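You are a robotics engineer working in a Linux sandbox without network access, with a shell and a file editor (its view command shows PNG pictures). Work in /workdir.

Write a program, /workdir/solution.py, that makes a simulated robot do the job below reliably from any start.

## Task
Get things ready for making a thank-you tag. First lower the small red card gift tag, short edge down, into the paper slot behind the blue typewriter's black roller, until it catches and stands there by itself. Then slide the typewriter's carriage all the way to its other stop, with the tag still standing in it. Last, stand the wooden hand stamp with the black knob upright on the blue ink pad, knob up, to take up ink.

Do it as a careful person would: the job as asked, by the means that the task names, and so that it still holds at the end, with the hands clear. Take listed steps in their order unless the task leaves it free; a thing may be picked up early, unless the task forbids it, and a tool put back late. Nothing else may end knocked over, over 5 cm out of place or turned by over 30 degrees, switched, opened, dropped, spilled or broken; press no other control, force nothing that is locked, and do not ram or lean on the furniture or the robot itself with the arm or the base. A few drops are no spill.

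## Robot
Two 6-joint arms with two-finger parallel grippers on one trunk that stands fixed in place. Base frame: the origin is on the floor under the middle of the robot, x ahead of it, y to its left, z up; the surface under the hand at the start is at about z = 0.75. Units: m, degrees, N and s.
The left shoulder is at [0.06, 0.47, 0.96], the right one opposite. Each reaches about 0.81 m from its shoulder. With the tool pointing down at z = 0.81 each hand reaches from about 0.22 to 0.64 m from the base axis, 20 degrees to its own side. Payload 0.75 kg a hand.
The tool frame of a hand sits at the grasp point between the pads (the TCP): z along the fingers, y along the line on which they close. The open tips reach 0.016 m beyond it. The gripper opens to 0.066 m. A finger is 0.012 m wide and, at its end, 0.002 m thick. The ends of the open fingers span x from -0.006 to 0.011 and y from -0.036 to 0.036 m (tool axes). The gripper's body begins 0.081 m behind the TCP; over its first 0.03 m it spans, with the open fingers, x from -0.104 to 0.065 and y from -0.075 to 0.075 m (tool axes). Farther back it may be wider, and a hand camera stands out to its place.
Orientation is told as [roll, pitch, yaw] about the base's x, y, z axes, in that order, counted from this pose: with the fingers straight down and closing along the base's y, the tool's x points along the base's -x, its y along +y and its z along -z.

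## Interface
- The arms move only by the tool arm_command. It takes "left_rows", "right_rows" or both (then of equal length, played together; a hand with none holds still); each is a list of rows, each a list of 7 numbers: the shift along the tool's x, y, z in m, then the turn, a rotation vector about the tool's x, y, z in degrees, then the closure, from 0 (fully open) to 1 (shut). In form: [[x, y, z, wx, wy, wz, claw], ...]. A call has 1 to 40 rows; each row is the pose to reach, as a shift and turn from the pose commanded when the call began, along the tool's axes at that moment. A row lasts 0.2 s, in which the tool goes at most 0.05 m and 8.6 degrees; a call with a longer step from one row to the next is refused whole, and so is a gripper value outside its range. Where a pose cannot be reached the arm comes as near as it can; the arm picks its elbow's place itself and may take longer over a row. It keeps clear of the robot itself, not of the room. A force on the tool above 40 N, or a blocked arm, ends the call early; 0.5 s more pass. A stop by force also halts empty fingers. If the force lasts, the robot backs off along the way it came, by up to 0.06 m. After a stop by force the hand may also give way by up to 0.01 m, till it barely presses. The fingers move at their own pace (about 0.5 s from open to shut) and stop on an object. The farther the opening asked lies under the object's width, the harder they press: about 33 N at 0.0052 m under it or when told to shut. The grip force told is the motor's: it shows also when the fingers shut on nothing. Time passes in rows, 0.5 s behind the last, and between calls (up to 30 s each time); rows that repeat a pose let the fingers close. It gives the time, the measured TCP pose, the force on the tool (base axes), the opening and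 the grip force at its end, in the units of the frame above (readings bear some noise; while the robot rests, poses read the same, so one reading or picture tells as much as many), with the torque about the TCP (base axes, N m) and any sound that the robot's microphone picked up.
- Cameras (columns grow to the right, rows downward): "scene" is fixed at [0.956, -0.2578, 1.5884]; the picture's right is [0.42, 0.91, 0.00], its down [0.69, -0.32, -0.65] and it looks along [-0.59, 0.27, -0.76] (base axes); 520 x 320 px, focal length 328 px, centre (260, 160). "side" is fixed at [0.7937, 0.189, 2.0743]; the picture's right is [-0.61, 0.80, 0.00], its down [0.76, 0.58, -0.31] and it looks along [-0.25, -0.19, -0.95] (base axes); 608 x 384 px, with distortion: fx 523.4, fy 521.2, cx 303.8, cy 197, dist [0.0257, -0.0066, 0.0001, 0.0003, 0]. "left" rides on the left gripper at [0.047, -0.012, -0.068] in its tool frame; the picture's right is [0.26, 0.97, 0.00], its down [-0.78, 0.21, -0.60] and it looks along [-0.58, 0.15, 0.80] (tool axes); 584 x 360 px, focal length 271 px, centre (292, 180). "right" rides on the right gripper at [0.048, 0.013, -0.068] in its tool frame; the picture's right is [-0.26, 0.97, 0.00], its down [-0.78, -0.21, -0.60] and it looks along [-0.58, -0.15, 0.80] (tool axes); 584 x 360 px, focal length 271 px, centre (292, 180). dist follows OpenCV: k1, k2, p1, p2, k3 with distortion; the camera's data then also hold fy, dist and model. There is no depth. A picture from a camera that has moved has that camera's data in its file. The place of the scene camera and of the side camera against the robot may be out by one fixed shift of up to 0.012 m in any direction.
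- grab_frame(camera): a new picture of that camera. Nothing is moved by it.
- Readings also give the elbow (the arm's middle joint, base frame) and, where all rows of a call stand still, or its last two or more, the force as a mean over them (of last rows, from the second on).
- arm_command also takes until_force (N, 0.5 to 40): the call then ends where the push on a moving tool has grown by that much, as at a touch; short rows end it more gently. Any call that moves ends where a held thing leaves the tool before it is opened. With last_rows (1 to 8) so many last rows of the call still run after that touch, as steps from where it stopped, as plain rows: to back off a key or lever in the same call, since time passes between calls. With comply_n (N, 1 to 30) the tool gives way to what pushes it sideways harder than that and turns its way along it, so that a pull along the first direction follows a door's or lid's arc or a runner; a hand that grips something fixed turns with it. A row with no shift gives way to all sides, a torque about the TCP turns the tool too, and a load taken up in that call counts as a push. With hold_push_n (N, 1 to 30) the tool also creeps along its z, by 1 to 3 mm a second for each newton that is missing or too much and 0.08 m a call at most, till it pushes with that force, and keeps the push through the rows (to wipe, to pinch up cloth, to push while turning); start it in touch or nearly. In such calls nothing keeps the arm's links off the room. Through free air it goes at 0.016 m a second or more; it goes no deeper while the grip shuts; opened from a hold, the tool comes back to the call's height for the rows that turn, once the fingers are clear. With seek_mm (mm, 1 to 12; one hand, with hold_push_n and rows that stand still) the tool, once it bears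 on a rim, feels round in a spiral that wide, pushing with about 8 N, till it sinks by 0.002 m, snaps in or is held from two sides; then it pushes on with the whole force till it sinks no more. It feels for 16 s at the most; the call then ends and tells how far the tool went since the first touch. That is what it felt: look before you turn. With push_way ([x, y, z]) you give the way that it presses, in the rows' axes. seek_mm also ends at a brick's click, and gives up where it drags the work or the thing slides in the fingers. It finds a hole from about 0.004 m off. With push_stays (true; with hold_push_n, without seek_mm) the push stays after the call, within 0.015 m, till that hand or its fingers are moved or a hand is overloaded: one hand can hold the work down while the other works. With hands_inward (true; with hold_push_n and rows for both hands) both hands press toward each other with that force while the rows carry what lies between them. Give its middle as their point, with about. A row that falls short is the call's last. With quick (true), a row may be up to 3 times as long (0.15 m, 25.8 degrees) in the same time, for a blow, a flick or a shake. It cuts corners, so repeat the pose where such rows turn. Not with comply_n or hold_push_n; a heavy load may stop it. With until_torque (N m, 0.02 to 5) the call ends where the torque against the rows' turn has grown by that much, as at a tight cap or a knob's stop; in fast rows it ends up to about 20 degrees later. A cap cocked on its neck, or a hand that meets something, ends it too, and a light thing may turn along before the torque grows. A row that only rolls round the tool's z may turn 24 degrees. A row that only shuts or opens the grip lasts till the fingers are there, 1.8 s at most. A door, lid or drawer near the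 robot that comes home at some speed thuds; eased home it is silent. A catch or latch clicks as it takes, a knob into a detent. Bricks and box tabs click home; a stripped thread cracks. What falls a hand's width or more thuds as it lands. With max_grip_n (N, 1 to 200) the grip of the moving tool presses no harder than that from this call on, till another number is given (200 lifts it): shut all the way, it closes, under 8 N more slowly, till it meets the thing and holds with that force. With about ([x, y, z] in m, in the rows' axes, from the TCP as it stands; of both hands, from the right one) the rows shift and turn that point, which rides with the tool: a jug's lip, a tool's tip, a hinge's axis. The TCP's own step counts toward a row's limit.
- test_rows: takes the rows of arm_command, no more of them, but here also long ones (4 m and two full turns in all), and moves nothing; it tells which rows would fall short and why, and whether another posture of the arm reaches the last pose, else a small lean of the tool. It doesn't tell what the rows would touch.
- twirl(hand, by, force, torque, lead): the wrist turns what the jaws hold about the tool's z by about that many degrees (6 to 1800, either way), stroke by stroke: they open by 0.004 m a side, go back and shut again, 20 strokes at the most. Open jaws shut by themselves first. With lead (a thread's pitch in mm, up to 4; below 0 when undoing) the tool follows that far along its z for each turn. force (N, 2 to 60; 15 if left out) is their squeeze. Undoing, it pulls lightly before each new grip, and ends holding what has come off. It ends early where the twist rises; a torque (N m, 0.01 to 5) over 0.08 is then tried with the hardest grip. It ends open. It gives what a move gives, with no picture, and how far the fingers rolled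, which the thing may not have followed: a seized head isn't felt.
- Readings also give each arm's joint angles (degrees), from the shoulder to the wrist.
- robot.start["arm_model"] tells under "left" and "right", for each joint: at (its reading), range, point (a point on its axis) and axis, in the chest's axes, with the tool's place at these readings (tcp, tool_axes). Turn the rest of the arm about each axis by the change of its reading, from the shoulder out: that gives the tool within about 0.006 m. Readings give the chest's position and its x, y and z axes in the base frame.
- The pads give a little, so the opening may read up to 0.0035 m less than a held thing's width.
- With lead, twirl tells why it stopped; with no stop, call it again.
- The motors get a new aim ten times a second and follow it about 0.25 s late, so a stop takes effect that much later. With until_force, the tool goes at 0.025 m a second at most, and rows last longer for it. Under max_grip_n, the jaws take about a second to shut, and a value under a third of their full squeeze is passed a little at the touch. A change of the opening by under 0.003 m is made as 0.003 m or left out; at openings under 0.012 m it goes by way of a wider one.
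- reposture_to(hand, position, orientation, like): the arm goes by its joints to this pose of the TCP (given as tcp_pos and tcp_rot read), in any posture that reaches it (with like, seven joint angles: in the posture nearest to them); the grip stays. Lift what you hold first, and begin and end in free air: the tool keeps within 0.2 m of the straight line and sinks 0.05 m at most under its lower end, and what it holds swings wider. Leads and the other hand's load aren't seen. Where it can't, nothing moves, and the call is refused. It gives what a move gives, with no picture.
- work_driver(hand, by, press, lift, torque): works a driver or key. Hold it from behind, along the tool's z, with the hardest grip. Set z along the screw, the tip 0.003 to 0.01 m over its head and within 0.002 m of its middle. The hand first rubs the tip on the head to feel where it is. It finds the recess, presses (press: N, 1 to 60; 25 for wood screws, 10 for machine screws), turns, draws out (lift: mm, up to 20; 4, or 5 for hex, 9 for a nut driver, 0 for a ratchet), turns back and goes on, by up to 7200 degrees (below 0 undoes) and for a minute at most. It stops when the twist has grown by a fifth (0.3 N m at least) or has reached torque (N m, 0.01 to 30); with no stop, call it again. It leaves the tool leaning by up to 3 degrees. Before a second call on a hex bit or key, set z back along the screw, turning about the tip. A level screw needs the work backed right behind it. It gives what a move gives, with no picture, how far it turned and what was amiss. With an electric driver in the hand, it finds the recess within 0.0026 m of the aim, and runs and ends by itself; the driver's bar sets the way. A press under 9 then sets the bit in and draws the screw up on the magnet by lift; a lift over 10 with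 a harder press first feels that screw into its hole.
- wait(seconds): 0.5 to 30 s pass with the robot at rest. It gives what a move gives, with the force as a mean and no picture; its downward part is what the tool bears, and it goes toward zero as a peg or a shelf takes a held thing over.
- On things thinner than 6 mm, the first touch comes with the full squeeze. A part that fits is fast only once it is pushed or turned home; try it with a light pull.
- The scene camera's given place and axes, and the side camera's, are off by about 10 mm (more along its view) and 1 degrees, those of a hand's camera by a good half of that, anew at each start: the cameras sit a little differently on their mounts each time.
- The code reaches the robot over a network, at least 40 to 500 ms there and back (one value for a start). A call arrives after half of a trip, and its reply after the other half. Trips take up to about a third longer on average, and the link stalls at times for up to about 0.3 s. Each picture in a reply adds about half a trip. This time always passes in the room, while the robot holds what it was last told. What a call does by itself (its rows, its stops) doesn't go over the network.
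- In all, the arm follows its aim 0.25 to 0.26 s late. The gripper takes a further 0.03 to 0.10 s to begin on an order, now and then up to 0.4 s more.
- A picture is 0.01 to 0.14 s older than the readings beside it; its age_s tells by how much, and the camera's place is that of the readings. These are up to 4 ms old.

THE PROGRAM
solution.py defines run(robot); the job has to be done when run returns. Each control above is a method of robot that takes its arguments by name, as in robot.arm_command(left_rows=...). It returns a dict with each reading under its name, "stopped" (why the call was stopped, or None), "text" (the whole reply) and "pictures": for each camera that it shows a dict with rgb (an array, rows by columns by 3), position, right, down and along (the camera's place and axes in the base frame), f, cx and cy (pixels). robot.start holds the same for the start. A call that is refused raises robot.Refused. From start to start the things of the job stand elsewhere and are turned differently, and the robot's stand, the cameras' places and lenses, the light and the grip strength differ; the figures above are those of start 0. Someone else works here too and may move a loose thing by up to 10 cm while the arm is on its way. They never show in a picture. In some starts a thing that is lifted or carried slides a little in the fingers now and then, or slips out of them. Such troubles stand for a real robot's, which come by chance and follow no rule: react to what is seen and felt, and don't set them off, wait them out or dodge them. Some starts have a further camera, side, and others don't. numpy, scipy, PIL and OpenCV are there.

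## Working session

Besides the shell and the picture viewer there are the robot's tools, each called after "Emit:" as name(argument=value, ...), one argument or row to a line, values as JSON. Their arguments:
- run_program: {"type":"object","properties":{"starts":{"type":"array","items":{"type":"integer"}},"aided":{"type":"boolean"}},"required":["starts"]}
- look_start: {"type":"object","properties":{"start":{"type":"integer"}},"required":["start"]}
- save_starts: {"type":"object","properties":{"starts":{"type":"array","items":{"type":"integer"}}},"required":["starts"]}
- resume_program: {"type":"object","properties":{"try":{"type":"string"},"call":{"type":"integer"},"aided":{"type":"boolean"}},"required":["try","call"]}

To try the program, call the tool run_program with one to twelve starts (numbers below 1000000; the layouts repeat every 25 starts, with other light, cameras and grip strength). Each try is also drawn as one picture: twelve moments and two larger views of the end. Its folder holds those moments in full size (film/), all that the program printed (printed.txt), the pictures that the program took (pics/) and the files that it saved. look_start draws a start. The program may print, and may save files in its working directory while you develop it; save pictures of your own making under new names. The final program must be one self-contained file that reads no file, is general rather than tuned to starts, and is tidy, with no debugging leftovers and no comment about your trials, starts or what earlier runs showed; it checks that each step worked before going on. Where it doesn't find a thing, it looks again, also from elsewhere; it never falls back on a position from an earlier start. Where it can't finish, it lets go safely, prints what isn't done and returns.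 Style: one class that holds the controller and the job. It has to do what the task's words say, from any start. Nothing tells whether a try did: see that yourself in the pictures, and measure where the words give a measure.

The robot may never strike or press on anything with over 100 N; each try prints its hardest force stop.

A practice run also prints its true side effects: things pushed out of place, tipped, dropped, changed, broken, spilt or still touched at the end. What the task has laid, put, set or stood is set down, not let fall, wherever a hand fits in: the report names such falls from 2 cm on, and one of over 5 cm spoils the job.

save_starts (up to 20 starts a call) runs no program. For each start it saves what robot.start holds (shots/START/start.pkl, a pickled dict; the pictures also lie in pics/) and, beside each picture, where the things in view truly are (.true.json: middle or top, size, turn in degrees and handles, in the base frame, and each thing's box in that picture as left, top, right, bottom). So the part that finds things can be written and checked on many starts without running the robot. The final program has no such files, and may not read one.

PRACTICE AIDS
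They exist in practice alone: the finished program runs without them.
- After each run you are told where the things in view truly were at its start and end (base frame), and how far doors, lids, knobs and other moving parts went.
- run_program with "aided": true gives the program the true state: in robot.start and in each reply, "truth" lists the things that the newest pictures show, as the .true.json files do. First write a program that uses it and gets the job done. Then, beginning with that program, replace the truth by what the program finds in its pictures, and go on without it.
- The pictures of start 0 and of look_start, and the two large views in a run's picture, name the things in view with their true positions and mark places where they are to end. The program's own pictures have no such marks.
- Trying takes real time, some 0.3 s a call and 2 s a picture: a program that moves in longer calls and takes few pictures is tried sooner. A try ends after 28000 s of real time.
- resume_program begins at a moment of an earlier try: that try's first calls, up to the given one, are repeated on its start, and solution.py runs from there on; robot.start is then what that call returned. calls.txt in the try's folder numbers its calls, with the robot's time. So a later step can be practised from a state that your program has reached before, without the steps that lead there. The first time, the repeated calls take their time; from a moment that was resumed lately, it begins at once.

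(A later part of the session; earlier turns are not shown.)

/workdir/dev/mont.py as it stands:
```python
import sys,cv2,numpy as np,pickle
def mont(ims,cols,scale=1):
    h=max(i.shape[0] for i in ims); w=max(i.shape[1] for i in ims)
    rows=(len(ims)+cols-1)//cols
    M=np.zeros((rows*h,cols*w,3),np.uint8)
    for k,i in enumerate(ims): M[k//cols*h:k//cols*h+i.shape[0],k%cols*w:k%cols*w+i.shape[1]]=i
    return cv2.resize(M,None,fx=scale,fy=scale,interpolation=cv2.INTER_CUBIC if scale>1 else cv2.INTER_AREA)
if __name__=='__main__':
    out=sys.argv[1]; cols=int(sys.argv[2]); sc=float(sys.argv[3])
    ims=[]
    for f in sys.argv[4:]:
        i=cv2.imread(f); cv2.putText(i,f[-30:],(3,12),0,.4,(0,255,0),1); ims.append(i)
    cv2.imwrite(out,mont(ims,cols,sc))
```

```bash
cd /workdir; cat src/p4_job.py; cat dev/dbg.py dev/wrap_dbg.py
```

```text
    def spot(self, view, name, height=0.0):
        """Finds a loose thing in a view, near where it was or anywhere else."""
        before = self.beliefs()
        near = self.known(name) and self.bodies[name].parent is None and self.refit(view, name, (12, 12, 0, 0, 0, 8))
        if near < 0.85:
            after = self.beliefs()
            self.believe(before)
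            if self.find(view, name, height, max(0.7, near + 0.1)):
                return True
            self.believe(after)
        return near > 0

    def see_typewriter(self, view, search=False):
        """Fits the typewriter and its carriage to a view; tells whether the typewriter showed."""
        seen = self.known("typewriter") and self.fit(view, "typewriter", 0.85 if search else 0.78)
        if not seen and not (search and self.find(view, "typewriter", 0, 0.8)):
            return False
        if not self.known("carriage"):
            self.place("carriage", pose(), (0.5, 2, 0.7, 0, 0, 0), "typewriter")
        self.fit(view, "carriage")
        return True

    def overlook(self, hand, x, y):
        """A pose at a safe height from which the hand's camera sees a place on the table, clear of the fingers."""
        out = np.array([x, y]) - self.arms[hand].points[0, :2]
        azimuth = np.degrees(np.arctan2(out[1], out[0]))
        tilt = np.clip(100 * (np.linalg.norm(out) - 0.45), -15, 25)
        tool = aiming((0, 0, SAFE_HEIGHT), heading(azimuth, tilt), heading(azimuth + 90, 90))
        eye = self.bodies[hand + " eye"].anchor[:3, 3]
        seen = apply(tool, eye + 0.33 * unit([-0.38, -5 * eye[1], 1]))
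        return pose((x - seen[0], y - seen[1], 0)) @ tool

    def seek(self, hand, name, height=0.0):
        """Looks for a loose thing with a hand's camera: first where it was last seen, then from other places."""
        places = [self.where(name)[:2, 3]] if self.known(name) else []
        for x, y in places + LOOKOUTS[hand]:
            if self.posture(hand, self.overlook(hand, x, y)) is not None:
                self.swing(hand, self.overlook(hand, x, y))
                view = self.picture(hand)
                self.see_typewriter(view)
                if self.spot(view, name, height):
                    return
        raise Trouble(f"the {name} is nowhere to be seen")

    def survey(self):
        """Learns where each hand's camera sits from the fingers that it shows, and finds the typewriter."""
        for hand, side in zip(HANDS, (1, -1)):
            for x, y in ((0.38, 0.48), (0.45, 0.42), (0.42, 0.56)):
                self.swing(hand, aiming((x, side * y, SAFE_HEIGHT), heading(180, 15), (0, 1, 0)))
                view = self.picture(hand)
                self.bodies[hand].model = gripper_model(self.arms[hand].width, DARK)
                if self.fit(view, hand, 0.75, 20):
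                    break
            else:
                raise Trouble(f"the {hand} camera does not show the fingers")
        for camera in self.fixed_cameras:
            view = self.picture(camera)
            if not self.known("typewriter"):
                self.see_typewriter(view, True)
            for name, height in (("tag", POT_HEIGHT), ("pad", 0)):
                if not self.known(name):
                    self.find(view, name, height)
        for hand, side in zip(HANDS, (1, -1)):
            self.calibrate(hand, side)

    def calibrate(self, hand, side):
        """Looks at the typewriter from two postures, which tells how far the arm's joint readings are off."""
        sightings = 0
        for x, y, azimuth, tilt in ((-0.15, 0.07, 180, 10), (-0.1, 0.2, -90, 20), (-0.18, 0.12, 180, 0),
                                    (-0.05, 0.17, -130, 25), (-0.2, 0.03, 180, 15)):
            frame = self.where("typewriter") if self.known("typewriter") else upright(0.5, -0.05, 0, 0)
            closing = (0, 1, 0) if azimuth == 180 else heading(side * azimuth + 90, 90)
            goal = frame @ aiming((x, side * y, SAFE_HEIGHT - TABLE_TOP), heading(side * azimuth, tilt), closing)
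            if self.posture(hand, goal) is not None:
                self.swing(hand, goal)
                sightings += self.see_typewriter(self.picture(hand), True)
            if sightings == 2:
                return self.park(hand)
        if not sightings:
            raise Trouble("the typewriter is nowhere to be seen")
        self.park(hand)

    def park(self, hand):
        self.swing(hand, aiming((0.38, 0.42 if hand == "left" else -0.42, SAFE_HEIGHT), heading(0, 0), (0, 1, 0)))

    # ------------------------------------------------------------ the tag

    def tag_in_slot(self, height):
        """The tag's pose with its foot at this height. It comes in a little from the side, toward the slot's middle."""
        aside = 0.005 + 0.4 * (height - SLOT_FLOOR)
        return self.where("carriage") @ pose((SLOT_MOUTH, -aside, height + TAG_HALF), (0, np.pi / 2, 0))

    def tag_foot(self):
        """The middle of the tag's lower edge in the carriage's frame, and how far the tag leans (degrees)."""
        tag = inverse(self.where("carriage")) @ self.where("tag")
        return apply(tag, (TAG_HALF, 0, 0)), np.degrees(np.arccos(np.clip(-tag[2, 0], -1, 1)))

    def take_tag(self):
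        """Takes the tag by the corner that overhangs its pot; tells whether it is in the hand."""
        self.seek("right", "tag", POT_HEIGHT)
        corner = (-0.041, -0.02, 0)
        for lean in (30, 35, 40, 45, 50):
            held = inverse(aiming(corner, heading(lean, 90), (0, 0, 1)))
            angles = self.posture("right", self.tag_in_slot(SLOT_LIP + 0.03) @ inverse(held))
            if angles is not None and angles[2] > 48:
                break

        def goal(back, up):
            grasp = aiming(corner, heading(lean, 80), (0, 0, 1))
            return pose((0, 0, up)) @ self.where("tag") @ grasp @ pose((0, 0, -back))

        self.swing("right", goal(0.08, 0.13))
        self.grip("right", 0.032)
        for back, up in ((0.08, 0.03), (0.04, 0.004), (0, 0.004)):
            self.move("right", goal(back, up), 0.003 if back else 0.002, 0.03 if back else 0.015)
            if not self.spot(self.picture("right"), "tag", POT_HEIGHT) or \
                    gap(self.where("right"), goal(back, up))[0] > 0.006 + 0.4 * back:
                self.back_off("right", 0.08 - back)
                return False
        self.grip("right", 0)
        lying = self.where("tag")
        self.place("tag", held, (3, 0.5, 3, 1.5, 1.5, 3), "right")
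        self.move("right", pose((0, 0, 0.05)) @ self.where("right"), pace=0.015)
        holds = self.refit(self.picture("right"), "tag", TAG_SLIDES)
        self.move("right", pose((0, 0, 0.17)) @ self.where("right"))
        if not holds:
            self.place("tag", lying, (10, 10, 2, 0.3, 0.3, 8))
            self.grip("right", FULL_OPENING)
        return holds

    def back_off(self, hand, distance):
        """Draws the hand back along its fingers and lifts it to the safe height."""
        self.move(hand, self.where(hand) @ pose((0, 0, -distance)), pace=0.015)
        self.move(hand, pose((0, 0, max(SAFE_HEIGHT - self.where(hand)[2, 3], 0))) @ self.where(hand))

    def watch_tag(self):
        """Fits the typewriter and the tag to both hands' views; tells whether the tag showed."""
        seen = False
        for hand in HANDS:
            view = self.picture(hand)
            self.see_typewriter(view)
            seen |= self.refit(view, "tag", TAG_SLIDES) > 0
        return seen

    def carry_tag(self, height):
        return self.tag_in_slot(height) @ inverse(self.where("tag")) @ self.where("right")

    def lower_tag(self):
        """Lowers the tag into the slot in stages; tells whether it has come down to the slot's floor."""
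        for height in (*np.add(SLOT_LIP, (0.04, 0.02, 0.008, -0.005, -0.02)), SLOT_FLOOR - 0.001):
            for _ in range(4 if 0 < height - SLOT_LIP < 0.01 else 1):
                moved = self.glide("right", self.carry_tag(height), 0.008, height > SLOT_LIP)
                if not self.watch_tag():
                    raise Trouble("the tag is no longer in the fingers")
                foot, lean = self.tag_foot()
                if abs(foot[0] - SLOT_MOUTH) < 0.002:
                    break
            if not moved or height < SLOT_LIP + 0.01 and (abs(foot[0]) > 0.005 or foot[2] > height + 0.006 or lean > 8):
                return False
        return True

    def insert_tag(self):
        if not any(self.take_tag() for _ in range(4)):
            raise Trouble("the tag could not be picked up")
        self.swing("left", self.where("carriage") @ aiming((-0.06, 0.2, 0.22), heading(-80, 28), (1, 0.17, 0)))
        self.see_typewriter(self.picture("left"))
        self.swing("right", pose((0, -0.03, 0)) @ self.carry_tag(SLOT_LIP + 0.08))
        for _ in range(4):
            if self.lower_tag():
                break
            self.move("right", pose((0, -0.02, SLOT_LIP + 0.06 - self.tag_foot()[0][2])) @ self.where("right"), pace=0.015)
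            self.watch_tag()
        else:
            raise Trouble("the tag does not go into the slot")
        self.place("tag", inverse(self.where("carriage")) @ self.where("tag"), (2, 2, 1, 2, 5, 2), "carriage")
        self.grip("right", 0.03)
        self.move("right", self.where("right") @ pose((0, 0, -0.06)), pace=0.015)
        self.check_tag(self.watch_tag())

    def check_tag(self, seen):
        foot, lean = self.tag_foot()
        if not seen or foot[2] > SLOT_FLOOR + 0.008 or abs(foot[0]) > 0.006 or lean > 15:
            raise Trouble("the tag does not stand in the slot")

    # ------------------------------------------------------------ the carriage

    def travel(self):
        return (inverse(self.where("typewriter")) @ self.where("carriage"))[1, 3]

    def push_carriage(self):
        """Takes the roller's right knob and pushes the carriage along until it goes no farther."""
        def knob(back, up):
            return self.where("carriage") @ aiming(np.add(ROLLER_END, (0, -back, up)), heading(90, 35), (1, 0, 0))

        self.move("right", knob(0.03, 0.1))
        self.grip("right", 0.045)
        self.move("right", knob(0.015, 0.04), 0.004)
        self.see_typewriter(self.picture("right"))
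        self.move("right", knob(0, 0), 0.003, 0.015)
        self.grip("right", 0, max_grip_n=20)
        start, along = self.where("right"), self.where("typewriter")[:3, 1]
        first = aim = travel = self.travel()
        force, stalls = 5, 0
        while self.arms["right"].width > 0.018 and force < 25 and travel < TRAVEL + 0.012:
            aim = min(aim, travel + 0.002) + np.clip(TRAVEL + 0.002 - travel, 0.002, 0.03)
            self.haul("right", pose((aim - first) * along) @ start, force * along)
            last, travel = travel, first + (self.where("right") - start)[:3, 3] @ along
            stalls = stalls + 1 if travel - last < 0.0007 else 0
            if stalls >= 2 and travel > TRAVEL - 0.002:
                break
            force += 3 if (stalls or aim - travel > 0.004) and travel < TRAVEL - 0.002 else 0
        self.relax("right")
        self.grip("right", 0.04, max_grip_n=200)
        self.place("carriage", pose((0, min(travel, TRAVEL), 0)), (0.5, 4, 0.7, 0, 0, 0), "typewriter")
        self.loosen("typewriter", (2, 2, 0, 0, 0, 0.5))
        self.move("right", pose((0, -0.02, 0.05)) @ self.where("right"), pace=0.015)
        self.move("right", knob(0.04, 0.15))

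    def slide_carriage(self):
        for _ in range(3):
            self.push_carriage()
            view = self.picture("right")
            seen = self.see_typewriter(view, True) and self.refit(view, "carriage", (0, 25, 0, 0, 0, 0))
            if seen and self.travel() > TRAVEL - 0.003:
                self.swing("right", self.where("carriage") @ aiming((-0.11, -0.13, 0.26), heading(50, 5), heading(140, 90)))
                view = self.picture("right")
                self.see_typewriter(view)
                self.check_tag(self.refit(view, "tag", (3, 8, 2, 2, 8, 8)))
                return self.park("right")
        raise Trouble("the carriage does not go to its other stop")

    # ------------------------------------------------------------ the stamp

    def lane(self, tool):
        """The way out from a grasp: a little up, back along the fingers, then straight up."""
        back = pose((0, 0, 0.012)) @ tool @ pose((0, 0, -0.08))
        return [tool, back, pose((0, 0, SAFE_HEIGHT - back[2, 3])) @ back]

    def crowding(self, tool, held, travel):
        """The cost of how near a grasp's lane leads past the typewriter, with the carriage so far along."""
        low, back, top = (inverse(self.where("typewriter")) @ step for step in self.lane(tool))
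        steps = [low, between(low, back, 0.3), between(low, back, 0.65), back, between(back, top, 0.3)]
        distance, room = room_by_typewriter(travel), np.inf
        for step in steps:
            room = min(room, distance(apply(step, hand_skin())), distance(apply(step @ held, stamp_skin())) + 0.006)
            if room < 0.007:
                return np.inf
        return 3000 * max(0, 0.025 - room)

    def strain(self, tool):
        """The cost of how awkward a grasp's lane is for the left arm, and the joint angles at the lane's top."""
        arm, cost, angles = self.arms["left"], 0, self.posture("left", tool)
        if angles is None or apply(tool, hand_skin())[:, 2].min() < TABLE_TOP + 0.018:
            return np.inf, arm.angles
        for step in self.lane(tool):
            last, (angles, reached) = angles, self.reach("left", step, angles)
            beyond = np.abs(angles - np.clip(angles, *(arm.limits + JOINT_ROOM))).max()
            if not reached or angles[4] * np.sign(last[4]) < 15 or beyond > 3:
                return np.inf, arm.angles
            cost = max(cost, max(0, 35 - abs(angles[4])) + max(0, 55 - angles[2]) + 0.1 * abs(angles[3]))
        return cost, angles

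    def stamp_on_pad(self, turn, spot=(0, 0)):
        return self.where("pad") @ pose((*spot, PAD_HEIGHT), (0, 0, turn))

    def settings(self, held):
        """For each turn on the pad of the stamp, held like this: the cost of each spot, and the joint angles."""
        costs, postures = np.full((len(TURNS), len(PAD_SPOTS)), np.inf), []
        for row, turn in zip(costs, TURNS):
            strain, angles = self.strain(self.stamp_on_pad(turn) @ inverse(held))
            if strain < np.inf:
                row[:] = [strain + self.crowding(self.stamp_on_pad(turn, spot) @ inverse(held), held, TRAVEL)
                          for spot in PAD_SPOTS]
            postures.append(angles)
        return costs, np.array(postures)

    def plan_grasp(self, travel):
        """The best grasp on the stamp's knob, the way to the pad included: its cost, pose and joint angles."""
        best = (np.inf, None, None)
        for tilt in KNOB_TILTS:
            if best[0] < abs(tilt) + 15:
                break
            first = aiming((0, 0, KNOB_HEIGHT), heading(0, tilt), (0, 1, 0))
            costs, postures = self.settings(inverse(first))
            for k, turn in enumerate(TURNS if costs.min() + abs(tilt) < best[0] else ()):
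                grasp = pose(turn=(0, 0, turn)) @ first
                tool = self.where("stamp") @ grasp
                strain, angles = self.strain(tool)
                onward = costs + np.roll(overhang_costs(), k, axis=0) + swing_cost(postures, angles)[:, None]
                cost = (abs(tilt) + strain + self.crowding(tool, inverse(grasp), travel) + onward.min()
                        + swing_cost(self.arms["left"].angles, angles))
                if cost < best[0]:
                    best = (cost, grasp, angles)
        return best

    def plan_setting(self):
        """The best pose on the pad for the stamp as it is held, and the joint angles atop its lane."""
        held = inverse(self.where("left")) @ self.where("stamp")
        costs, postures = self.settings(held)
        costs += overhang_costs() + swing_cost(postures, self.arms["left"].angles)[:, None]
        if costs.min() == np.inf:
            raise Trouble("there is no clear way to the pad")
        turn, spot = np.unravel_index(costs.argmin(), costs.shape)
        standing = self.stamp_on_pad(TURNS[turn], PAD_SPOTS[spot])
        angles = self.reach("left", self.lane(standing @ inverse(held))[2], postures[turn])[0]
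        return inverse(self.where("pad")) @ standing, angles

    def take_stamp(self):
        """Takes the stamp by its knob and lifts it; tells whether it is in the hand."""
        self.seek("left", "stamp")
        _, grasp, angles = self.plan_grasp(TRAVEL if self.travel() > TRAVEL / 2 else 0)
        if grasp is None:
            raise Trouble("there is no clear way to take the stamp to the pad")
        planned = self.where("stamp")
        self.swing("left", None, angles)
        self.grip("left", KNOB_OPENING)
        for back in (0.09, 0.04, 0):
            self.move("left", self.where("stamp") @ grasp @ pose((0, 0, -back)), 0.003 + 0.05 * back, 0.015 + 0.2 * back)
            view = self.picture("left")
            seen = self.spot(view, "stamp")
            far, turn = gap(planned, self.where("stamp"))
            if not seen or far > 0.025 or turn > 20:
                self.back_off("left", 0.09 - back)
                return False
        self.grip("left", 0)
        if not self.holds_stamp():
            self.grip("left", KNOB_OPENING)
            self.back_off("left", 0.09)
            return False
        standing = self.where("stamp")
        self.place("stamp", inverse(grasp), (3, 1, 3, 2, 5, 5), "left")
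        low, back, top = self.lane(self.where("left"))
        self.move("left", pose((0, 0, 0.012)) @ low, pace=0.01)
        self.move("left", back, pace=0.02)
        self.move("left", top)
        if not self.holds_stamp():
            self.place("stamp", standing, (10, 10, 2, 0.3, 0.3, 8))
            self.grip("left", FULL_OPENING)
            return False
        self.refit(self.picture("left"), "stamp", STAMP_SLIDES)
        return True

    def holds_stamp(self):
        return self.bodies["stamp"].model is not None and self.arms["left"].claw == 1 and self.arms["left"].width > 0.012

    def fetch_stamp(self):
        if not any(self.take_stamp() for _ in range(4)):
            raise Trouble("the stamp could not be picked up")

    def set_stamp(self):
        """Stands the stamp on the pad; tells whether it has let go of it there."""
        def goal():
            return self.where("pad") @ standing @ inverse(self.where("stamp")) @ self.where("left")

        standing, angles = self.plan_setting()
        planned = self.where("pad")
        self.swing("left", None, angles)
        for back in (None, 0.08, 0):
            if back is not None:
                self.move("left", pose((0, 0, 0.012)) @ goal() @ pose((0, 0, -back)), 0.004, 0.015 + 0.2 * back)
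            view = self.picture("left")
            seen = self.spot(view, "pad")
            self.refit(view, "stamp", STAMP_SLIDES)
            far, turn = gap(planned, self.where("pad"))
            if not self.holds_stamp() or back is not None and not seen or far > 0.025 or turn > 20:
                self.back_off("left", 0 if back is None else 0.08 - back)
                return False
        self.glide("left", pose((0, 0, -0.003)) @ goal(), 0.004, False)
        self.relax("left")
        self.place("stamp", self.where("pad") @ standing, (3, 3, 1, 1, 1, 3))
        self.grip("left", KNOB_OPENING)
        self.move("left", self.lane(self.where("left"))[1], pace=0.015)
        view = self.picture("left")
        self.fit(view, "pad")
        self.refit(view, "stamp", (8, 8, 2, 3, 3, 8))
        self.back_off("left", 0)
        return True

    def run(self):
        self.survey()
        self.insert_tag()
        self.move("left", pose((0, 0.05, 0.04)) @ self.where("left"))
        self.seek("left", "pad")
        self.seek("left", "stamp")
        if self.plan_grasp(TRAVEL)[0] > self.plan_grasp(0)[0] + 15:
            self.fetch_stamp()
        self.slide_carriage()
        for _ in range(4):
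            if not self.holds_stamp():
                self.fetch_stamp()
            if self.set_stamp():
                break
            self.seek("left", "pad")


def run(robot):
    TagJob(robot).run()
import sys,pickle,traceback; sys.path.insert(0,'/workdir/src')
import sol; from sol import *
f=lambda v,n=1:' '.join(f'{a:5.{n}f}' for a in v)
def draw(v,lines,g=0.75):
    im=(255*(v.rgb[...,::-1]/255)**g).astype(np.uint8); im=cv2.resize(im,None,fx=2,fy=2,interpolation=cv2.INTER_CUBIC)
    for px,c in lines:
        for p in px: cv2.circle(im,tuple(int(round(a*8)) for a in (p+.5)*2-.5),9,c,-1,cv2.LINE_AA,3)
    return im
class Dbg(TagJob):
    def __init__(s,robot):
        s.L=open('log.txt','w'); s.n=0; s.depth=0; s.views=[]; s.cur=None
        super().__init__(robot)
    def log(s,*a): print(*a,file=s.L,flush=True)
    def note(s,r):
        super().note(r)
        t=r.get('text','')
        extra=[l for l in t.split('\n') if l and not l.startswith(('time','left_','right_','chest','truth','left joints','right joints','stops so far'))]
        if extra and s.n: s.log('   TEXT',extra[:4])
    def flush(s):
        if s.cur is not None:
            v,lines=s.cur; im=draw(v,list(lines.values())); cv2.putText(im,f'{s.n} {v.eye}',(4,24),0,.8,(0,255,0),2); cv2.imwrite(f'v{s.n:02d}.jpg',im); s.cur=None
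    def picture(s,c):
        s.flush(); v=super().picture(c); s.n+=1; s.cur=(v,{}); s.log(f'PIC {s.n} {c}')
        s.views.append(dict(cam=c,rgb=v.rgb.astype(np.uint8),f=v.f,centre=v.centre,stated=v.stated,beliefs=s.beliefs(),widths={h:a.width for h,a in s.arms.items()},angles={h:a.angles for h,a in s.arms.items()}))
        return v
    def rel(s,name):
        b=s.bodies[name]; W=s.where(name); out=f'{f(W[:3,3]*1000)} rot {f(Rotation.from_matrix(W[:3,:3]).as_euler("xyz",degrees=True))}' if name!='tag' or b.parent is None else ''
        if name in HANDS: out='eye '+f(s.error[s.bodies[name+' eye'].slot])
        if name=='carriage': out=f'travel {(inverse(s.where("typewriter"))@W)[1,3]*1000:.1f}'
        if name in('tag','stamp') and b.parent: out+=' err '+f(s.error[b.slot])
        if name=='tag' and b.parent and s.known('carriage'):
            T=inverse(s.where('carriage'))@W; out+=' | foot '+f(apply(T,[0.05,0,0])*1000)+' tilt '+f(np.degrees([T[0,0],T[1,0],T[0,1]]))
        return out
    def said(s,kind,view,name,sh):
        h=view.eye.split()[0]; b=s.bodies[h+' arm' if h in HANDS else view.eye]
        s.log(f'   {kind} {name:10s} {sh:.2f}',s.rel(name) if s.known(name) else '','| q',f(s.error[b.slot]),'| h',f(s.error[s.bodies[h].slot]) if h in HANDS else '')
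        if s.known(name) and s.cur is not None and view is s.cur[0]: s.cur[1][name]=(s.outline_of(view,name).pixels,(0,255,0) if sh else (255,0,255))
    def fit(s,view,name,*a,**k):
        sh=super().fit(view,name,*a,**k)
        if not s.depth: s.said('fit ',view,name,sh)
        return sh
    def refit(s,view,name,*a,**k):
        s.depth+=1; sh=super().refit(view,name,*a,**k); s.depth-=1; s.said('refi',view,name,sh); return sh
    def haul(s,h,goal,*a,**k):
        r=super().haul(h,goal,*a,**k); s.rep(h,goal,'haul'); print(f'{np.linalg.norm(a[0]):.0f}:{np.linalg.norm(s.arms[h].force):.0f}',end=' '); return r
    def find(s,view,name,*a,**k):
        s.depth+=1; sh=super().find(view,name,*a,**k); s.depth-=1; s.said('find',view,name,sh); return sh
    def rep(s,h,goal,tag):
        arm=s.arms[h]
        s.log(h[0],tag,f(goal[:3,3]*1000,0),'| e',f((s.where(h)-goal)[:3,3]*1000),f'{gap(s.where(h),goal)[1]:.1f}','| q',f(arm.angles,0),'| lag',f(arm.angles-arm.aim,2),'| F',f(arm.force,0),('M '+f(s.reply[h+'_torque'],2)) if tag=='haul' else '',f"t {s.reply['time']:.0f}",(s.reply['stopped'] or '')[:70])
    def glide(s,h,goal,*a,**k):
        r=super().glide(h,goal,*a,**k); s.rep(h,goal,'glide'); return r
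    def swing(s,h,goal,*a,**k):
        r=super().swing(h,goal,*a,**k); s.rep(h,goal if goal is not None else s.where(h),'swing'); return r
    def plan_grasp(s,t):
        b=super().plan_grasp(t); T=s.where('stamp')@b[1] if b[1] is not None else None
        s.log('PLAN',t,round(b[0],1),T is not None and (round(np.degrees(np.arccos(min(1,-T[2,2])))*-np.sign(T[2,0])),f(b[2],0))); return b
    def relax(s,h):
        w=s.where(h); r=super().relax(h); s.rep(h,w,'relax'); return r
    def grip(s,h,w,**k):
        r=super().grip(h,w,**k); s.log(h[0],'grip',w,s.arms[h].width,s.reply[h+'_grasp_force'],'F',f(s.arms[h].force,0),s.reply['stopped'] or ''); return r
def run(robot):
    j=Dbg(robot)
    try: j.run()
    except Exception as e: traceback.print_exc(file=j.L); print('FAILED',repr(e),[x.name for x in traceback.extract_tb(e.__traceback__)][2:])
    finally:
        j.flush(); j.L.close(); pickle.dump(dict(views=j.views,start={k:v for k,v in robot.start.items()}),open('views.pkl','wb'))
import sys; sys.path.insert(0,'/workdir/dev')
from dbg import run
```

Emit:
run_program(
  starts=[2,7,10,11,12,13],
)

```text
start 2: the program ran to its end; ended at 230 s after 124 calls; force stops 0; side effects: none; picture: runs/019_start2/film.png
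truly, at the start (base frame, m): gift tag middle [0.53, -0.33, 0.819], turned -90.0 degrees; typewriter paper slot top [0.486, -0.05, 0.833], turned -90.0 degrees; typewriter carriage middle [0.469, -0.048, 0.846], slid to 0.0 (shut 0.0, open 0.09); thanks stamp middle [0.394, 0.252, 0.784], turned 5.0 degrees; blue ink pad middle [0.546, 0.185, 0.757], turned 49.0 degrees; digit 8 key middle [0.328, -0.095, 0.819], slid to -0.0 (shut 0.0, open 0.009); digit 9 key middle [0.328, -0.118, 0.819], slid to -0.0 (shut 0.0, open 0.009); digit 7 key middle [0.328, -0.073, 0.819], slid to -0.0 (shut 0.0, open 0.009); digit 0 key middle [0.328, -0.14, 0.819], slid to -0.0 (shut 0.0, open 0.009); digit 6 key middle [0.328, -0.05, 0.819], slid to -0.0 (shut 0.0, open 0.009); letter i key middle [0.307, -0.106, 0.81], slid to -0.0 (shut 0.0, open 0.009); letter u key middle [0.307, -0.084, 0.81], slid to -0.0 (shut 0.0, open 0.009); letter o key middle [0.307, -0.129, 0.81], slid to -0.0 (shut 0.0, open 0.009); digit 5 key middle [0.328, -0.028, 0.819], slid to -0.0 (shut 0.0, open 0.009); letter y key middle [0.307, -0.061, 0.81], slid to -0.0 (shut 0.0, open 0.009); letter p key middle [0.307, -0.151, 0.81], slid to -0.0 (shut 0.0, open 0.009)
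truly, at the end (base frame, m): gift tag middle [0.483, 0.036, 0.883], turned -90.0 degrees; typewriter paper slot top [0.486, 0.04, 0.833], turned -90.0 degrees; typewriter carriage middle [0.469, 0.042, 0.846], slid to 0.09 (shut 0.0, open 0.09); thanks stamp middle [0.564, 0.186, 0.799], turned 49.0 degrees; blue ink pad middle [0.547, 0.185, 0.757], turned 49.0 degrees; gum arabic pot middle [0.53, -0.33, 0.784], turned -90.0 degrees; digit 1 key middle [0.328, 0.062, 0.819], slid to -0.0 (shut 0.0, open 0.009); letter p key middle [0.307, -0.151, 0.81], slid to -0.0 (shut 0.0, open 0.009); digit 0 key middle [0.328, -0.14, 0.819], slid to -0.0 (shut 0.0, open 0.009); digit 2 key middle [0.328, 0.04, 0.819], slid to -0.0 (shut 0.0, open 0.009); letter o key middle [0.307, -0.129, 0.81], slid to -0.0 (shut 0.0, open 0.009); digit 9 key middle [0.328, -0.118, 0.819], slid to -0.0 (shut 0.0, open 0.009); letter l key middle [0.286, -0.14, 0.801], slid to -0.0 (shut 0.0, open 0.009); digit 3 key middle [0.328, 0.017, 0.819], slid to -0.0 (shut 0.0, open 0.009); letter q key middle [0.307, 0.051, 0.81], slid to -0.0 (shut 0.0, open 0.009); digit 4 key middle [0.328, -0.005, 0.819], slid to -0.0 (shut 0.0, open 0.009)
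truly, parts that move: typewriter carriage slides from 0 (shut) to 90 (open) mm: 0 at the start, 0 to 90 on the way, 90 at the end; digit 8 key slides from 0 (shut) to 9 (open) mm: -0 at the start, -0 to -0 on the way, -0 at the end; digit 9 key slides from 0 (shut) to 9 (open) mm: -0 at the start, -0 to -0 on the way, -0 at the end; digit 7 key slides from 0 (shut) to 9 (open) mm: -0 at the start, -0 to -0 on the way, -0 at the end; digit 0 key slides from 0 (shut) to 9 (open) mm: -0 at the start, -0 to -0 on the way, -0 at the end; digit 6 key slides from 0 (shut) to 9 (open) mm: -0 at the start, -0 to -0 on the way, -0 at the end; letter i key slides from 0 (shut) to 9 (open) mm: -0 at the start, -0 to -0 on the way, -0 at the end; letter u key slides from 0 (shut) to 9 (open) mm: -0 at the start, -0 to -0 on the way, -0 at the end
5:17 5:19 5:21 5:27 5:30 5:34 5:38

start 7: the program ran to its end; ended at 25 s after 10 calls; force stops 0; side effects: typewriter carriage was not taken as far as it goes; picture: runs/019_start7/film.png
truly, at the start (base frame, m): gift tag middle [0.58, -0.33, 0.819], turned -90.0 degrees; typewriter paper slot top [0.536, -0.05, 0.833], turned -90.0 degrees; typewriter carriage middle [0.519, -0.048, 0.846], slid to 0.0 (shut 0.0, open 0.09); thanks stamp middle [0.452, 0.22, 0.784], turned -128.0 degrees; blue ink pad middle [0.665, 0.221, 0.757], turned -44.0 degrees; digit 0 key middle [0.378, -0.14, 0.819], slid to -0.0 (shut 0.0, open 0.009); digit 9 key middle [0.378, -0.117, 0.819], slid to -0.0 (shut 0.0, open 0.009); digit 8 key middle [0.378, -0.095, 0.819], slid to -0.0 (shut 0.0, open 0.009); letter p key middle [0.357, -0.151, 0.81], slid to -0.0 (shut 0.0, open 0.009); letter o key middle [0.357, -0.129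, 0.81], slid to -0.0 (shut 0.0, open 0.009); letter i key middle [0.357, -0.106, 0.81], slid to -0.0 (shut 0.0, open 0.009); digit 7 key middle [0.378, -0.072, 0.819], slid to -0.0 (shut 0.0, open 0.009); letter u key middle [0.357, -0.084, 0.81], slid to -0.0 (shut 0.0, open 0.009); letter l key middle [0.336, -0.14, 0.801], slid to -0.0 (shut 0.0, open 0.009); letter k key middle [0.336, -0.117, 0.801], slid to -0.0 (shut 0.0, open 0.009); letter j key middle [0.336, -0.095, 0.801], slid to -0.0 (shut 0.0, open 0.009)
truly, at the end (base frame, m): gift tag middle [0.58, -0.33, 0.819], turned -90.0 degrees; typewriter paper slot top [0.536, -0.05, 0.833], turned -90.0 degrees; typewriter carriage middle [0.519, -0.048, 0.846], slid to 0.0 (shut 0.0, open 0.09); thanks stamp middle [0.452, 0.22, 0.784], turned -128.0 degrees; blue ink pad middle [0.665, 0.221, 0.757], turned -44.0 degrees; digit 1 key middle [0.378, 0.063, 0.819], slid to -0.0 (shut 0.0, open 0.009); digit 2 key middle [0.378, 0.04, 0.819], slid to -0.0 (shut 0.0, open 0.009); digit 3 key middle [0.378, 0.018, 0.819], slid to -0.0 (shut 0.0, open 0.009); letter q key middle [0.357, 0.051, 0.81], slid to -0.0 (shut 0.0, open 0.009); letter w key middle [0.357, 0.029, 0.81], slid to -0.0 (shut 0.0, open 0.009); digit 4 key middle [0.378, -0.005, 0.819], slid to -0.0 (shut 0.0, open 0.009); letter e key middle [0.357, 0.006, 0.81], slid to -0.0 (shut 0.0, open 0.009); letter a key middle [0.336, 0.04, 0.801], slid to -0.0 (shut 0.0, open 0.009); letter s key middle [0.336, 0.018, 0.801], slid to -0.0 (shut 0.0, open 0.009); digit 5 key middle [0.378, -0.027, 0.819], slid to -0.0 (shut 0.0, open 0.009); letter r key middle [0.357, -0.016, 0.81], slid to -0.0 (shut 0.0, open 0.009)
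truly, parts that move: typewriter carriage slides from 0 (shut) to 90 (open) mm: 0 at the start, 0 to 0 on the way, 0 at the end; digit 0 key slides from 0 (shut) to 9 (open) mm: -0 at the start, -0 to -0 on the way, -0 at the end; digit 9 key slides from 0 (shut) to 9 (open) mm: -0 at the start, -0 to -0 on the way, -0 at the end; digit 8 key slides from 0 (shut) to 9 (open) mm: -0 at the start, -0 to -0 on the way, -0 at the end; letter p key slides from 0 (shut) to 9 (open) mm: -0 at the start, -0 to -0 on the way, -0 at the end; letter o key slides from 0 (shut) to 9 (open) mm: -0 at the start, -0 to -0 on the way, -0 at the end; letter i key slides from 0 (shut) to 9 (open) mm: -0 at the start, -0 to -0 on the way, -0 at the end; digit 7 key slides from 0 (shut) to 9 (open) mm: -0 at the start, -0 to -0 on the way, -0 at the end
FAILED Trouble('the typewriter is nowhere to be seen') ['survey', 'calibrate']

start 10: the program ran to its end; ended at 243 s after 117 calls; force stops 0; side effects: none; picture: runs/019_start10/film.png
truly, at the start (base frame, m): gift tag middle [0.53, -0.33, 0.819], turned -90.0 degrees; typewriter paper slot top [0.486, -0.05, 0.833], turned -90.0 degrees; typewriter carriage middle [0.469, -0.048, 0.846], slid to 0.0 (shut 0.0, open 0.09); thanks stamp middle [0.288, 0.222, 0.784], turned 63.0 degrees; blue ink pad middle [0.551, 0.187, 0.757], turned -136.0 degrees; digit 8 key middle [0.328, -0.095, 0.819], slid to -0.0 (shut 0.0, open 0.009); digit 7 key middle [0.328, -0.072, 0.819], slid to -0.0 (shut 0.0, open 0.009); digit 9 key middle [0.328, -0.117, 0.819], slid to -0.0 (shut 0.0, open 0.009); digit 6 key middle [0.328, -0.05, 0.819], slid to -0.0 (shut 0.0, open 0.009); digit 0 key middle [0.328, -0.14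, 0.819], slid to -0.0 (shut 0.0, open 0.009); letter u key middle [0.307, -0.084, 0.81], slid to -0.0 (shut 0.0, open 0.009); digit 5 key middle [0.328, -0.027, 0.819], slid to -0.0 (shut 0.0, open 0.009); letter i key middle [0.307, -0.106, 0.81], slid to -0.0 (shut 0.0, open 0.009); letter y key middle [0.307, -0.061, 0.81], slid to -0.0 (shut 0.0, open 0.009); letter o key middle [0.307, -0.129, 0.81], slid to -0.0 (shut 0.0, open 0.009); letter t key middle [0.307, -0.039, 0.81], slid to -0.0 (shut 0.0, open 0.009)
truly, at the end (base frame, m): gift tag middle [0.489, 0.036, 0.883], turned -90.0 degrees; typewriter paper slot top [0.486, 0.04, 0.833], turned -90.0 degrees; typewriter carriage middle [0.469, 0.042, 0.846], slid to 0.09 (shut 0.0, open 0.09); thanks stamp middle [0.561, 0.194, 0.799], turned 89.0 degrees; blue ink pad middle [0.552, 0.186, 0.757], turned -136.0 degrees; gum arabic pot middle [0.53, -0.33, 0.784], turned -90.0 degrees; letter p key middle [0.307, -0.151, 0.81], slid to -0.0 (shut 0.0, open 0.009); digit 0 key middle [0.328, -0.14, 0.819], slid to -0.0 (shut 0.0, open 0.009); digit 1 key middle [0.328, 0.063, 0.819], slid to -0.0 (shut 0.0, open 0.009); letter o key middle [0.307, -0.129, 0.81], slid to -0.0 (shut 0.0, open 0.009); letter l key middle [0.286, -0.14, 0.801], slid to -0.0 (shut 0.0, open 0.009); digit 9 key middle [0.328, -0.117, 0.819], slid to -0.0 (shut 0.0, open 0.009); digit 2 key middle [0.328, 0.04, 0.819], slid to -0.0 (shut 0.0, open 0.009); letter i key middle [0.307, -0.106, 0.81], slid to -0.0 (shut 0.0, open 0.009); letter k key middle [0.286, -0.117, 0.801], slid to -0.0 (shut 0.0, open 0.009); digit 8 key middle [0.328, -0.095, 0.819], slid to -0.0 (shut 0.0, open 0.009)
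truly, parts that move: typewriter carriage slides from 0 (shut) to 90 (open) mm: 0 at the start, 0 to 90 on the way, 90 at the end; digit 8 key slides from 0 (shut) to 9 (open) mm: -0 at the start, -0 to -0 on the way, -0 at the end; digit 7 key slides from 0 (shut) to 9 (open) mm: -0 at the start, -0 to -0 on the way, -0 at the end; digit 9 key slides from 0 (shut) to 9 (open) mm: -0 at the start, -0 to -0 on the way, -0 at the end; digit 6 key slides from 0 (shut) to 9 (open) mm: -0 at the start, -0 to -0 on the way, -0 at the end; digit 0 key slides from 0 (shut) to 9 (open) mm: -0 at the start, -0 to -0 on the way, -0 at the end; letter u key slides from 0 (shut) to 9 (open) mm: -0 at the start, -0 to -0 on the way, -0 at the end; digit 5 key slides from 0 (shut) to 9 (open) mm: -0 at the start, -0 to -0 on the way, -0 at the end
5:21 5:22 5:23 5:27 5:33 5:33

start 11: the program ran to its end; ended at 182 s after 117 calls; force stops 1, the hardest at 40 N; side effects: none; picture: runs/019_start11/film.png
truly, at the start (base frame, m): gift tag middle [0.53, -0.33, 0.819], turned -90.0 degrees; typewriter paper slot top [0.486, -0.05, 0.833], turned -90.0 degrees; typewriter carriage middle [0.469, -0.048, 0.846], slid to 0.0 (shut 0.0, open 0.09); thanks stamp middle [0.403, 0.376, 0.784], turned 6.0 degrees; blue ink pad middle [0.543, 0.247, 0.757], turned 165.0 degrees; digit 6 key middle [0.328, -0.05, 0.819], slid to -0.0 (shut 0.0, open 0.009); digit 7 key middle [0.328, -0.073, 0.819], slid to -0.0 (shut 0.0, open 0.009); digit 5 key middle [0.328, -0.028, 0.819], slid to -0.0 (shut 0.0, open 0.009); digit 8 key middle [0.328, -0.095, 0.819], slid to -0.0 (shut 0.0, open 0.009); digit 4 key middle [0.328, -0.005, 0.819], slid to -0.0 (shut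 0.0, open 0.009); digit 9 key middle [0.328, -0.118, 0.819], slid to -0.0 (shut 0.0, open 0.009); letter y key middle [0.307, -0.061, 0.81], slid to -0.0 (shut 0.0, open 0.009); letter t key middle [0.307, -0.039, 0.81], slid to -0.0 (shut 0.0, open 0.009); letter u key middle [0.307, -0.084, 0.81], slid to -0.0 (shut 0.0, open 0.009); digit 3 key middle [0.328, 0.017, 0.819], slid to -0.0 (shut 0.0, open 0.009); digit 0 key middle [0.328, -0.14, 0.819], slid to -0.0 (shut 0.0, open 0.009)
truly, at the end (base frame, m): gift tag middle [0.488, 0.036, 0.883], turned -90.0 degrees; typewriter paper slot top [0.486, 0.04, 0.833], turned -90.0 degrees; typewriter carriage middle [0.469, 0.042, 0.846], slid to 0.09 (shut 0.0, open 0.09); thanks stamp middle [0.544, 0.247, 0.799], turned 165.0 degrees; blue ink pad middle [0.543, 0.247, 0.757], turned 165.0 degrees; gum arabic pot middle [0.53, -0.33, 0.784], turned -90.0 degrees; letter p key middle [0.307, -0.151, 0.81], slid to -0.0 (shut 0.0, open 0.009); digit 0 key middle [0.328, -0.14, 0.819], slid to -0.0 (shut 0.0, open 0.009); digit 1 key middle [0.328, 0.062, 0.819], slid to -0.0 (shut 0.0, open 0.009); letter o key middle [0.307, -0.129, 0.81], slid to -0.0 (shut 0.0, open 0.009); letter l key middle [0.286, -0.14, 0.801], slid to -0.0 (shut 0.0, open 0.009); digit 9 key middle [0.328, -0.118, 0.819], slid to -0.0 (shut 0.0, open 0.009); digit 2 key middle [0.328, 0.04, 0.819], slid to -0.0 (shut 0.0, open 0.009); letter q key middle [0.307, 0.051, 0.81], slid to -0.0 (shut 0.0, open 0.009); digit 3 key middle [0.328, 0.017, 0.819], slid to -0.0 (shut 0.0, open 0.009); letter k key middle [0.286, -0.118, 0.801], slid to -0.0 (shut 0.0, open 0.009)
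truly, parts that move: typewriter carriage slides from 0 (shut) to 90 (open) mm: 0 at the start, 0 to 90 on the way, 90 at the end; digit 6 key slides from 0 (shut) to 9 (open) mm: -0 at the start, -0 to -0 on the way, -0 at the end; digit 7 key slides from 0 (shut) to 9 (open) mm: -0 at the start, -0 to -0 on the way, -0 at the end; digit 5 key slides from 0 (shut) to 9 (open) mm: -0 at the start, -0 to -0 on the way, -0 at the end; digit 8 key slides from 0 (shut) to 9 (open) mm: -0 at the start, -0 to -0 on the way, -0 at the end; digit 4 key slides from 0 (shut) to 9 (open) mm: -0 at the start, -0 to -0 on the way, -0 at the end; digit 9 key slides from 0 (shut) to 9 (open) mm: -0 at the start, -0 to -0 on the way, -0 at the end; letter y key slides from 0 (shut) to 9 (open) mm: -0 at the start, -0 to -0 on the way, -0 at the end
5:30 5:31 5:32 5:38 5:4 5:36

start 12: the program ran to its end; ended at 190 s after 117 calls; force stops 0; side effects: none; picture: runs/019_start12/film.png
truly, at the start (base frame, m): gift tag middle [0.53, -0.33, 0.819], turned -90.0 degrees; typewriter paper slot top [0.486, -0.05, 0.833], turned -90.0 degrees; typewriter carriage middle [0.469, -0.048, 0.846], slid to 0.0 (shut 0.0, open 0.09); thanks stamp middle [0.23, 0.145, 0.784], turned 160.0 degrees; blue ink pad middle [0.586, 0.348, 0.757], turned -96.0 degrees; digit 7 key middle [0.328, -0.072, 0.819], slid to -0.0 (shut 0.0, open 0.009); digit 8 key middle [0.328, -0.095, 0.819], slid to -0.0 (shut 0.0, open 0.009); digit 6 key middle [0.328, -0.05, 0.819], slid to -0.0 (shut 0.0, open 0.009); digit 9 key middle [0.328, -0.117, 0.819], slid to -0.0 (shut 0.0, open 0.009); digit 5 key middle [0.328, -0.027, 0.819], slid to -0.0 (shut 0.0, open 0.009); digit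 0 key middle [0.328, -0.14, 0.819], slid to -0.0 (shut 0.0, open 0.009); letter u key middle [0.307, -0.084, 0.81], slid to -0.0 (shut 0.0, open 0.009); letter y key middle [0.307, -0.061, 0.81], slid to -0.0 (shut 0.0, open 0.009); digit 4 key middle [0.328, -0.005, 0.819], slid to -0.0 (shut 0.0, open 0.009); letter i key middle [0.307, -0.106, 0.81], slid to -0.0 (shut 0.0, open 0.009); letter t key middle [0.307, -0.039, 0.81], slid to -0.0 (shut 0.0, open 0.009)
truly, at the end (base frame, m): gift tag middle [0.488, 0.036, 0.883], turned -90.0 degrees; typewriter paper slot top [0.486, 0.04, 0.833], turned -90.0 degrees; typewriter carriage middle [0.469, 0.042, 0.846], slid to 0.09 (shut 0.0, open 0.09); thanks stamp middle [0.589, 0.344, 0.799], turned -112.0 degrees; blue ink pad middle [0.586, 0.348, 0.757], turned -97.0 degrees; gum arabic pot middle [0.53, -0.33, 0.784], turned -90.0 degrees; letter p key middle [0.307, -0.151, 0.81], slid to -0.0 (shut 0.0, open 0.009); digit 0 key middle [0.328, -0.14, 0.819], slid to -0.0 (shut 0.0, open 0.009); letter o key middle [0.307, -0.129, 0.81], slid to -0.0 (shut 0.0, open 0.009); letter l key middle [0.286, -0.14, 0.801], slid to -0.0 (shut 0.0, open 0.009); digit 9 key middle [0.328, -0.117, 0.819], slid to -0.0 (shut 0.0, open 0.009); tied bouquet middle [0.863, 0.572, 0.971], turned -90.0 degrees; letter k key middle [0.286, -0.117, 0.801], slid to -0.0 (shut 0.0, open 0.009); letter i key middle [0.307, -0.106, 0.81], slid to -0.0 (shut 0.0, open 0.009); digit 8 key middle [0.328, -0.095, 0.819], slid to -0.0 (shut 0.0, open 0.009); letter j key middle [0.286, -0.095, 0.801], slid to -0.0 (shut 0.0, open 0.009)
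truly, parts that move: typewriter carriage slides from 0 (shut) to 90 (open) mm: 0 at the start, 0 to 90 on the way, 90 at the end; digit 7 key slides from 0 (shut) to 9 (open) mm: -0 at the start, -0 to -0 on the way, -0 at the end; digit 8 key slides from 0 (shut) to 9 (open) mm: -0 at the start, -0 to -0 on the way, -0 at the end; digit 6 key slides from 0 (shut) to 9 (open) mm: -0 at the start, -0 to -0 on the way, -0 at the end; digit 9 key slides from 0 (shut) to 9 (open) mm: -0 at the start, -0 to -0 on the way, -0 at the end; digit 5 key slides from 0 (shut) to 9 (open) mm: -0 at the start, -0 to -0 on the way, -0 at the end; digit 0 key slides from 0 (shut) to 9 (open) mm: -0 at the start, -0 to -0 on the way, -0 at the end; letter u key slides from 0 (shut) to 9 (open) mm: -0 at the start, -0 to -0 on the way, -0 at the end
5:30 5:30 5:29 5:38 5:39 5:38

start 13: the program ran to its end; ended at 215 s after 134 calls; force stops 0; side effects: none; picture: runs/019_start13/film.png
truly, at the start (base frame, m): gift tag middle [0.53, -0.28, 0.819], turned -90.0 degrees; typewriter paper slot top [0.486, 0.0, 0.833], turned -90.0 degrees; typewriter carriage middle [0.469, 0.002, 0.846], slid to 0.0 (shut 0.0, open 0.09); thanks stamp middle [0.369, 0.344, 0.784], turned 33.0 degrees; blue ink pad middle [0.467, 0.42, 0.757], turned 83.0 degrees; digit 7 key middle [0.328, -0.023, 0.819], slid to -0.0 (shut 0.0, open 0.009); digit 6 key middle [0.328, 0.0, 0.819], slid to -0.0 (shut 0.0, open 0.009); digit 8 key middle [0.328, -0.045, 0.819], slid to -0.0 (shut 0.0, open 0.009); digit 5 key middle [0.328, 0.022, 0.819], slid to -0.0 (shut 0.0, open 0.009); digit 9 key middle [0.328, -0.068, 0.819], slid to -0.0 (shut 0.0, open 0.009); letter y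 key middle [0.307, -0.011, 0.81], slid to -0.0 (shut 0.0, open 0.009); letter u key middle [0.307, -0.034, 0.81], slid to -0.0 (shut 0.0, open 0.009); letter t key middle [0.307, 0.011, 0.81], slid to -0.0 (shut 0.0, open 0.009); letter i key middle [0.307, -0.056, 0.81], slid to -0.0 (shut 0.0, open 0.009); digit 4 key middle [0.328, 0.045, 0.819], slid to -0.0 (shut 0.0, open 0.009); digit 0 key middle [0.328, -0.09, 0.819], slid to -0.0 (shut 0.0, open 0.009)
truly, at the end (base frame, m): gift tag middle [0.484, 0.086, 0.883], turned -90.0 degrees; typewriter paper slot top [0.486, 0.09, 0.833], turned -90.0 degrees; typewriter carriage middle [0.469, 0.092, 0.846], slid to 0.09 (shut 0.0, open 0.09); thanks stamp middle [0.467, 0.421, 0.799], turned 68.0 degrees; blue ink pad middle [0.468, 0.42, 0.757], turned 83.0 degrees; gum arabic pot middle [0.529, -0.28, 0.784], turned -90.0 degrees; letter p key middle [0.307, -0.101, 0.81], slid to -0.0 (shut 0.0, open 0.009); digit 0 key middle [0.328, -0.09, 0.819], slid to -0.0 (shut 0.0, open 0.009); digit 1 key middle [0.328, 0.112, 0.819], slid to -0.0 (shut 0.0, open 0.009); letter l key middle [0.286, -0.09, 0.801], slid to -0.0 (shut 0.0, open 0.009); letter o key middle [0.307, -0.079, 0.81], slid to -0.0 (shut 0.0, open 0.009); digit 9 key middle [0.328, -0.068, 0.819], slid to -0.0 (shut 0.0, open 0.009); digit 2 key middle [0.328, 0.09, 0.819], slid to -0.0 (shut 0.0, open 0.009); letter q key middle [0.307, 0.101, 0.81], slid to -0.0 (shut 0.0, open 0.009); letter k key middle [0.286, -0.068, 0.801], slid to -0.0 (shut 0.0, open 0.009); letter i key middle [0.307, -0.056, 0.81], slid to -0.0 (shut 0.0, open 0.009)
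truly, parts that move: typewriter carriage slides from 0 (shut) to 90 (open) mm: 0 at the start, 0 to 90 on the way, 90 at the end; digit 7 key slides from 0 (shut) to 9 (open) mm: -0 at the start, -0 to -0 on the way, -0 at the end; digit 6 key slides from 0 (shut) to 9 (open) mm: -0 at the start, -0 to -0 on the way, -0 at the end; digit 8 key slides from 0 (shut) to 9 (open) mm: -0 at the start, -0 to -0 on the way, -0 at the end; digit 5 key slides from 0 (shut) to 9 (open) mm: -0 at the start, -0 to -0 on the way, -0 at the end; digit 9 key slides from 0 (shut) to 9 (open) mm: -0 at the start, -0 to -0 on the way, -0 at the end; letter y key slides from 0 (shut) to 9 (open) mm: -0 at the start, -0 to -0 on the way, -0 at the end; letter u key slides from 0 (shut) to 9 (open) mm: -0 at the start, -0 to -0 on the way, -0 at the end
5:28 5:29 5:32 5:35 5:35 5:34
```

```bash
cd /workdir; cat runs/019_start7/log.txt | cut -c1-200; ls runs/019_start7; python dev/mont.py /tmp/m.jpg 3 0.5 runs/019_start7/v0[1-9].jpg
```

```text
l swing   380   480  1000 | e   0.7  -0.4 -10.8 2.2 | q    -1     6    98    -0    93    -1 | lag  0.08  2.03 -0.07 -0.00  0.24  0.18 | F    16    -0     1  t 2 
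PIC 1 left
   fit  left       0.99 eye  -2.9   4.9   5.9  -0.3   0.2  -0.2 | q   0.0   0.0   0.0   0.0   0.0   0.0 | h   0.0   0.0   0.0   0.0   0.0   0.0
r swing   380  -480  1000 | e   1.9   1.5 -10.8 1.6 | q    -1     6    98    -0    93    -1 | lag  0.22  1.85  0.04  0.09 -0.29  0.13 | F    16     1     3  t 5 
PIC 2 right
   fit  right      0.94 eye  -8.6  -3.8   4.8  -0.7  -0.4   0.3 | q   0.0   0.0   0.0   0.0   0.0   0.0 | h   0.0   0.0   0.0   0.0   0.0   0.0
PIC 3 scene
   find typewriter 0.93 535.7 -36.1 750.1 rot   0.0  -0.0  -0.8 | q  -0.0   0.0  -4.2  -0.2  -0.3   0.2 | h 
   fit  carriage   0.94 travel 0.4 | q  -0.0   0.0  -1.8  -0.7  -0.0   0.1 | h 
   find tag        1.00 587.9 -320.5 818.9 rot   0.0   0.0  -0.9 | q  -0.0   0.0  -2.7  -0.7   0.0   0.0 | h 
   find pad        0.95 681.4 228.3 750.3 rot  -0.0  -0.1 135.2 | q  -0.0   0.0  -1.7  -0.8  -0.1   0.1 | h 
PIC 4 side
l swing   449   161   999 | e  -1.8   4.7  -6.7 1.6 | q    32    21    76    18    75   -62 | lag -0.32  0.38  0.51 -0.15  0.73  0.07 | F   -13     8    -2  t 13 
PIC 5 left
   fit  typewriter 0.00 546.5 -41.0 749.5 rot  -0.0   0.0  -0.8 | q   0.0   0.0   0.0   0.0   0.0   0.0 | h   0.0   0.0   0.0   0.0   0.0   0.0
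   find typewriter 0.00 546.5 -41.0 749.5 rot  -0.0   0.0  -0.8 | q   0.0   0.0   0.0   0.0   0.0   0.0 | h   0.0   0.0   0.0   0.0   0.0   0.0
l swing   368    82   999 | e  -0.6   1.5  -6.1 0.8 | q    51    29    61     0    91    50 | lag -0.10  0.27  0.73  0.12 -0.22 -0.28 | F   -12    17    -5  t 25 
PIC 6 left
   fit  typewriter 0.00 546.5 -41.0 749.5 rot  -0.0   0.0  -0.8 | q   0.0   0.0   0.0   0.0   0.0   0.0 | h   0.0   0.0   0.0   0.0   0.0   0.0
   find typewriter 0.00 546.5 -41.0 749.5 rot  -0.0   0.0  -0.8 | q   0.0   0.0   0.0   0.0   0.0   0.0 | h   0.0   0.0   0.0   0.0   0.0   0.0
Traceback (most recent call last):
  File "/workdir/dev/dbg.py", line 64, in run
    try: j.run()
         ~~~~~^^
  File "/workdir/src/sol.py", line 1175, in run
    self.survey()
    ~~~~~~~~~~~^^
  File "/workdir/src/sol.py", line 859, in survey
    self.calibrate(hand, side)
    ~~~~~~~~~~~~~~^^^^^^^^^^^^
  File "/workdir/src/sol.py", line 875, in calibrate
    raise Trouble("the typewriter is nowhere to be seen")
sol.Trouble: the typewriter is nowhere to be seen
calls.txt
film
film.png
log.txt
pics
printed.txt
solution.py
v01.jpg
v02.jpg
v03.jpg
v04.jpg
v05.jpg
v06.jpg
views.pkl
```

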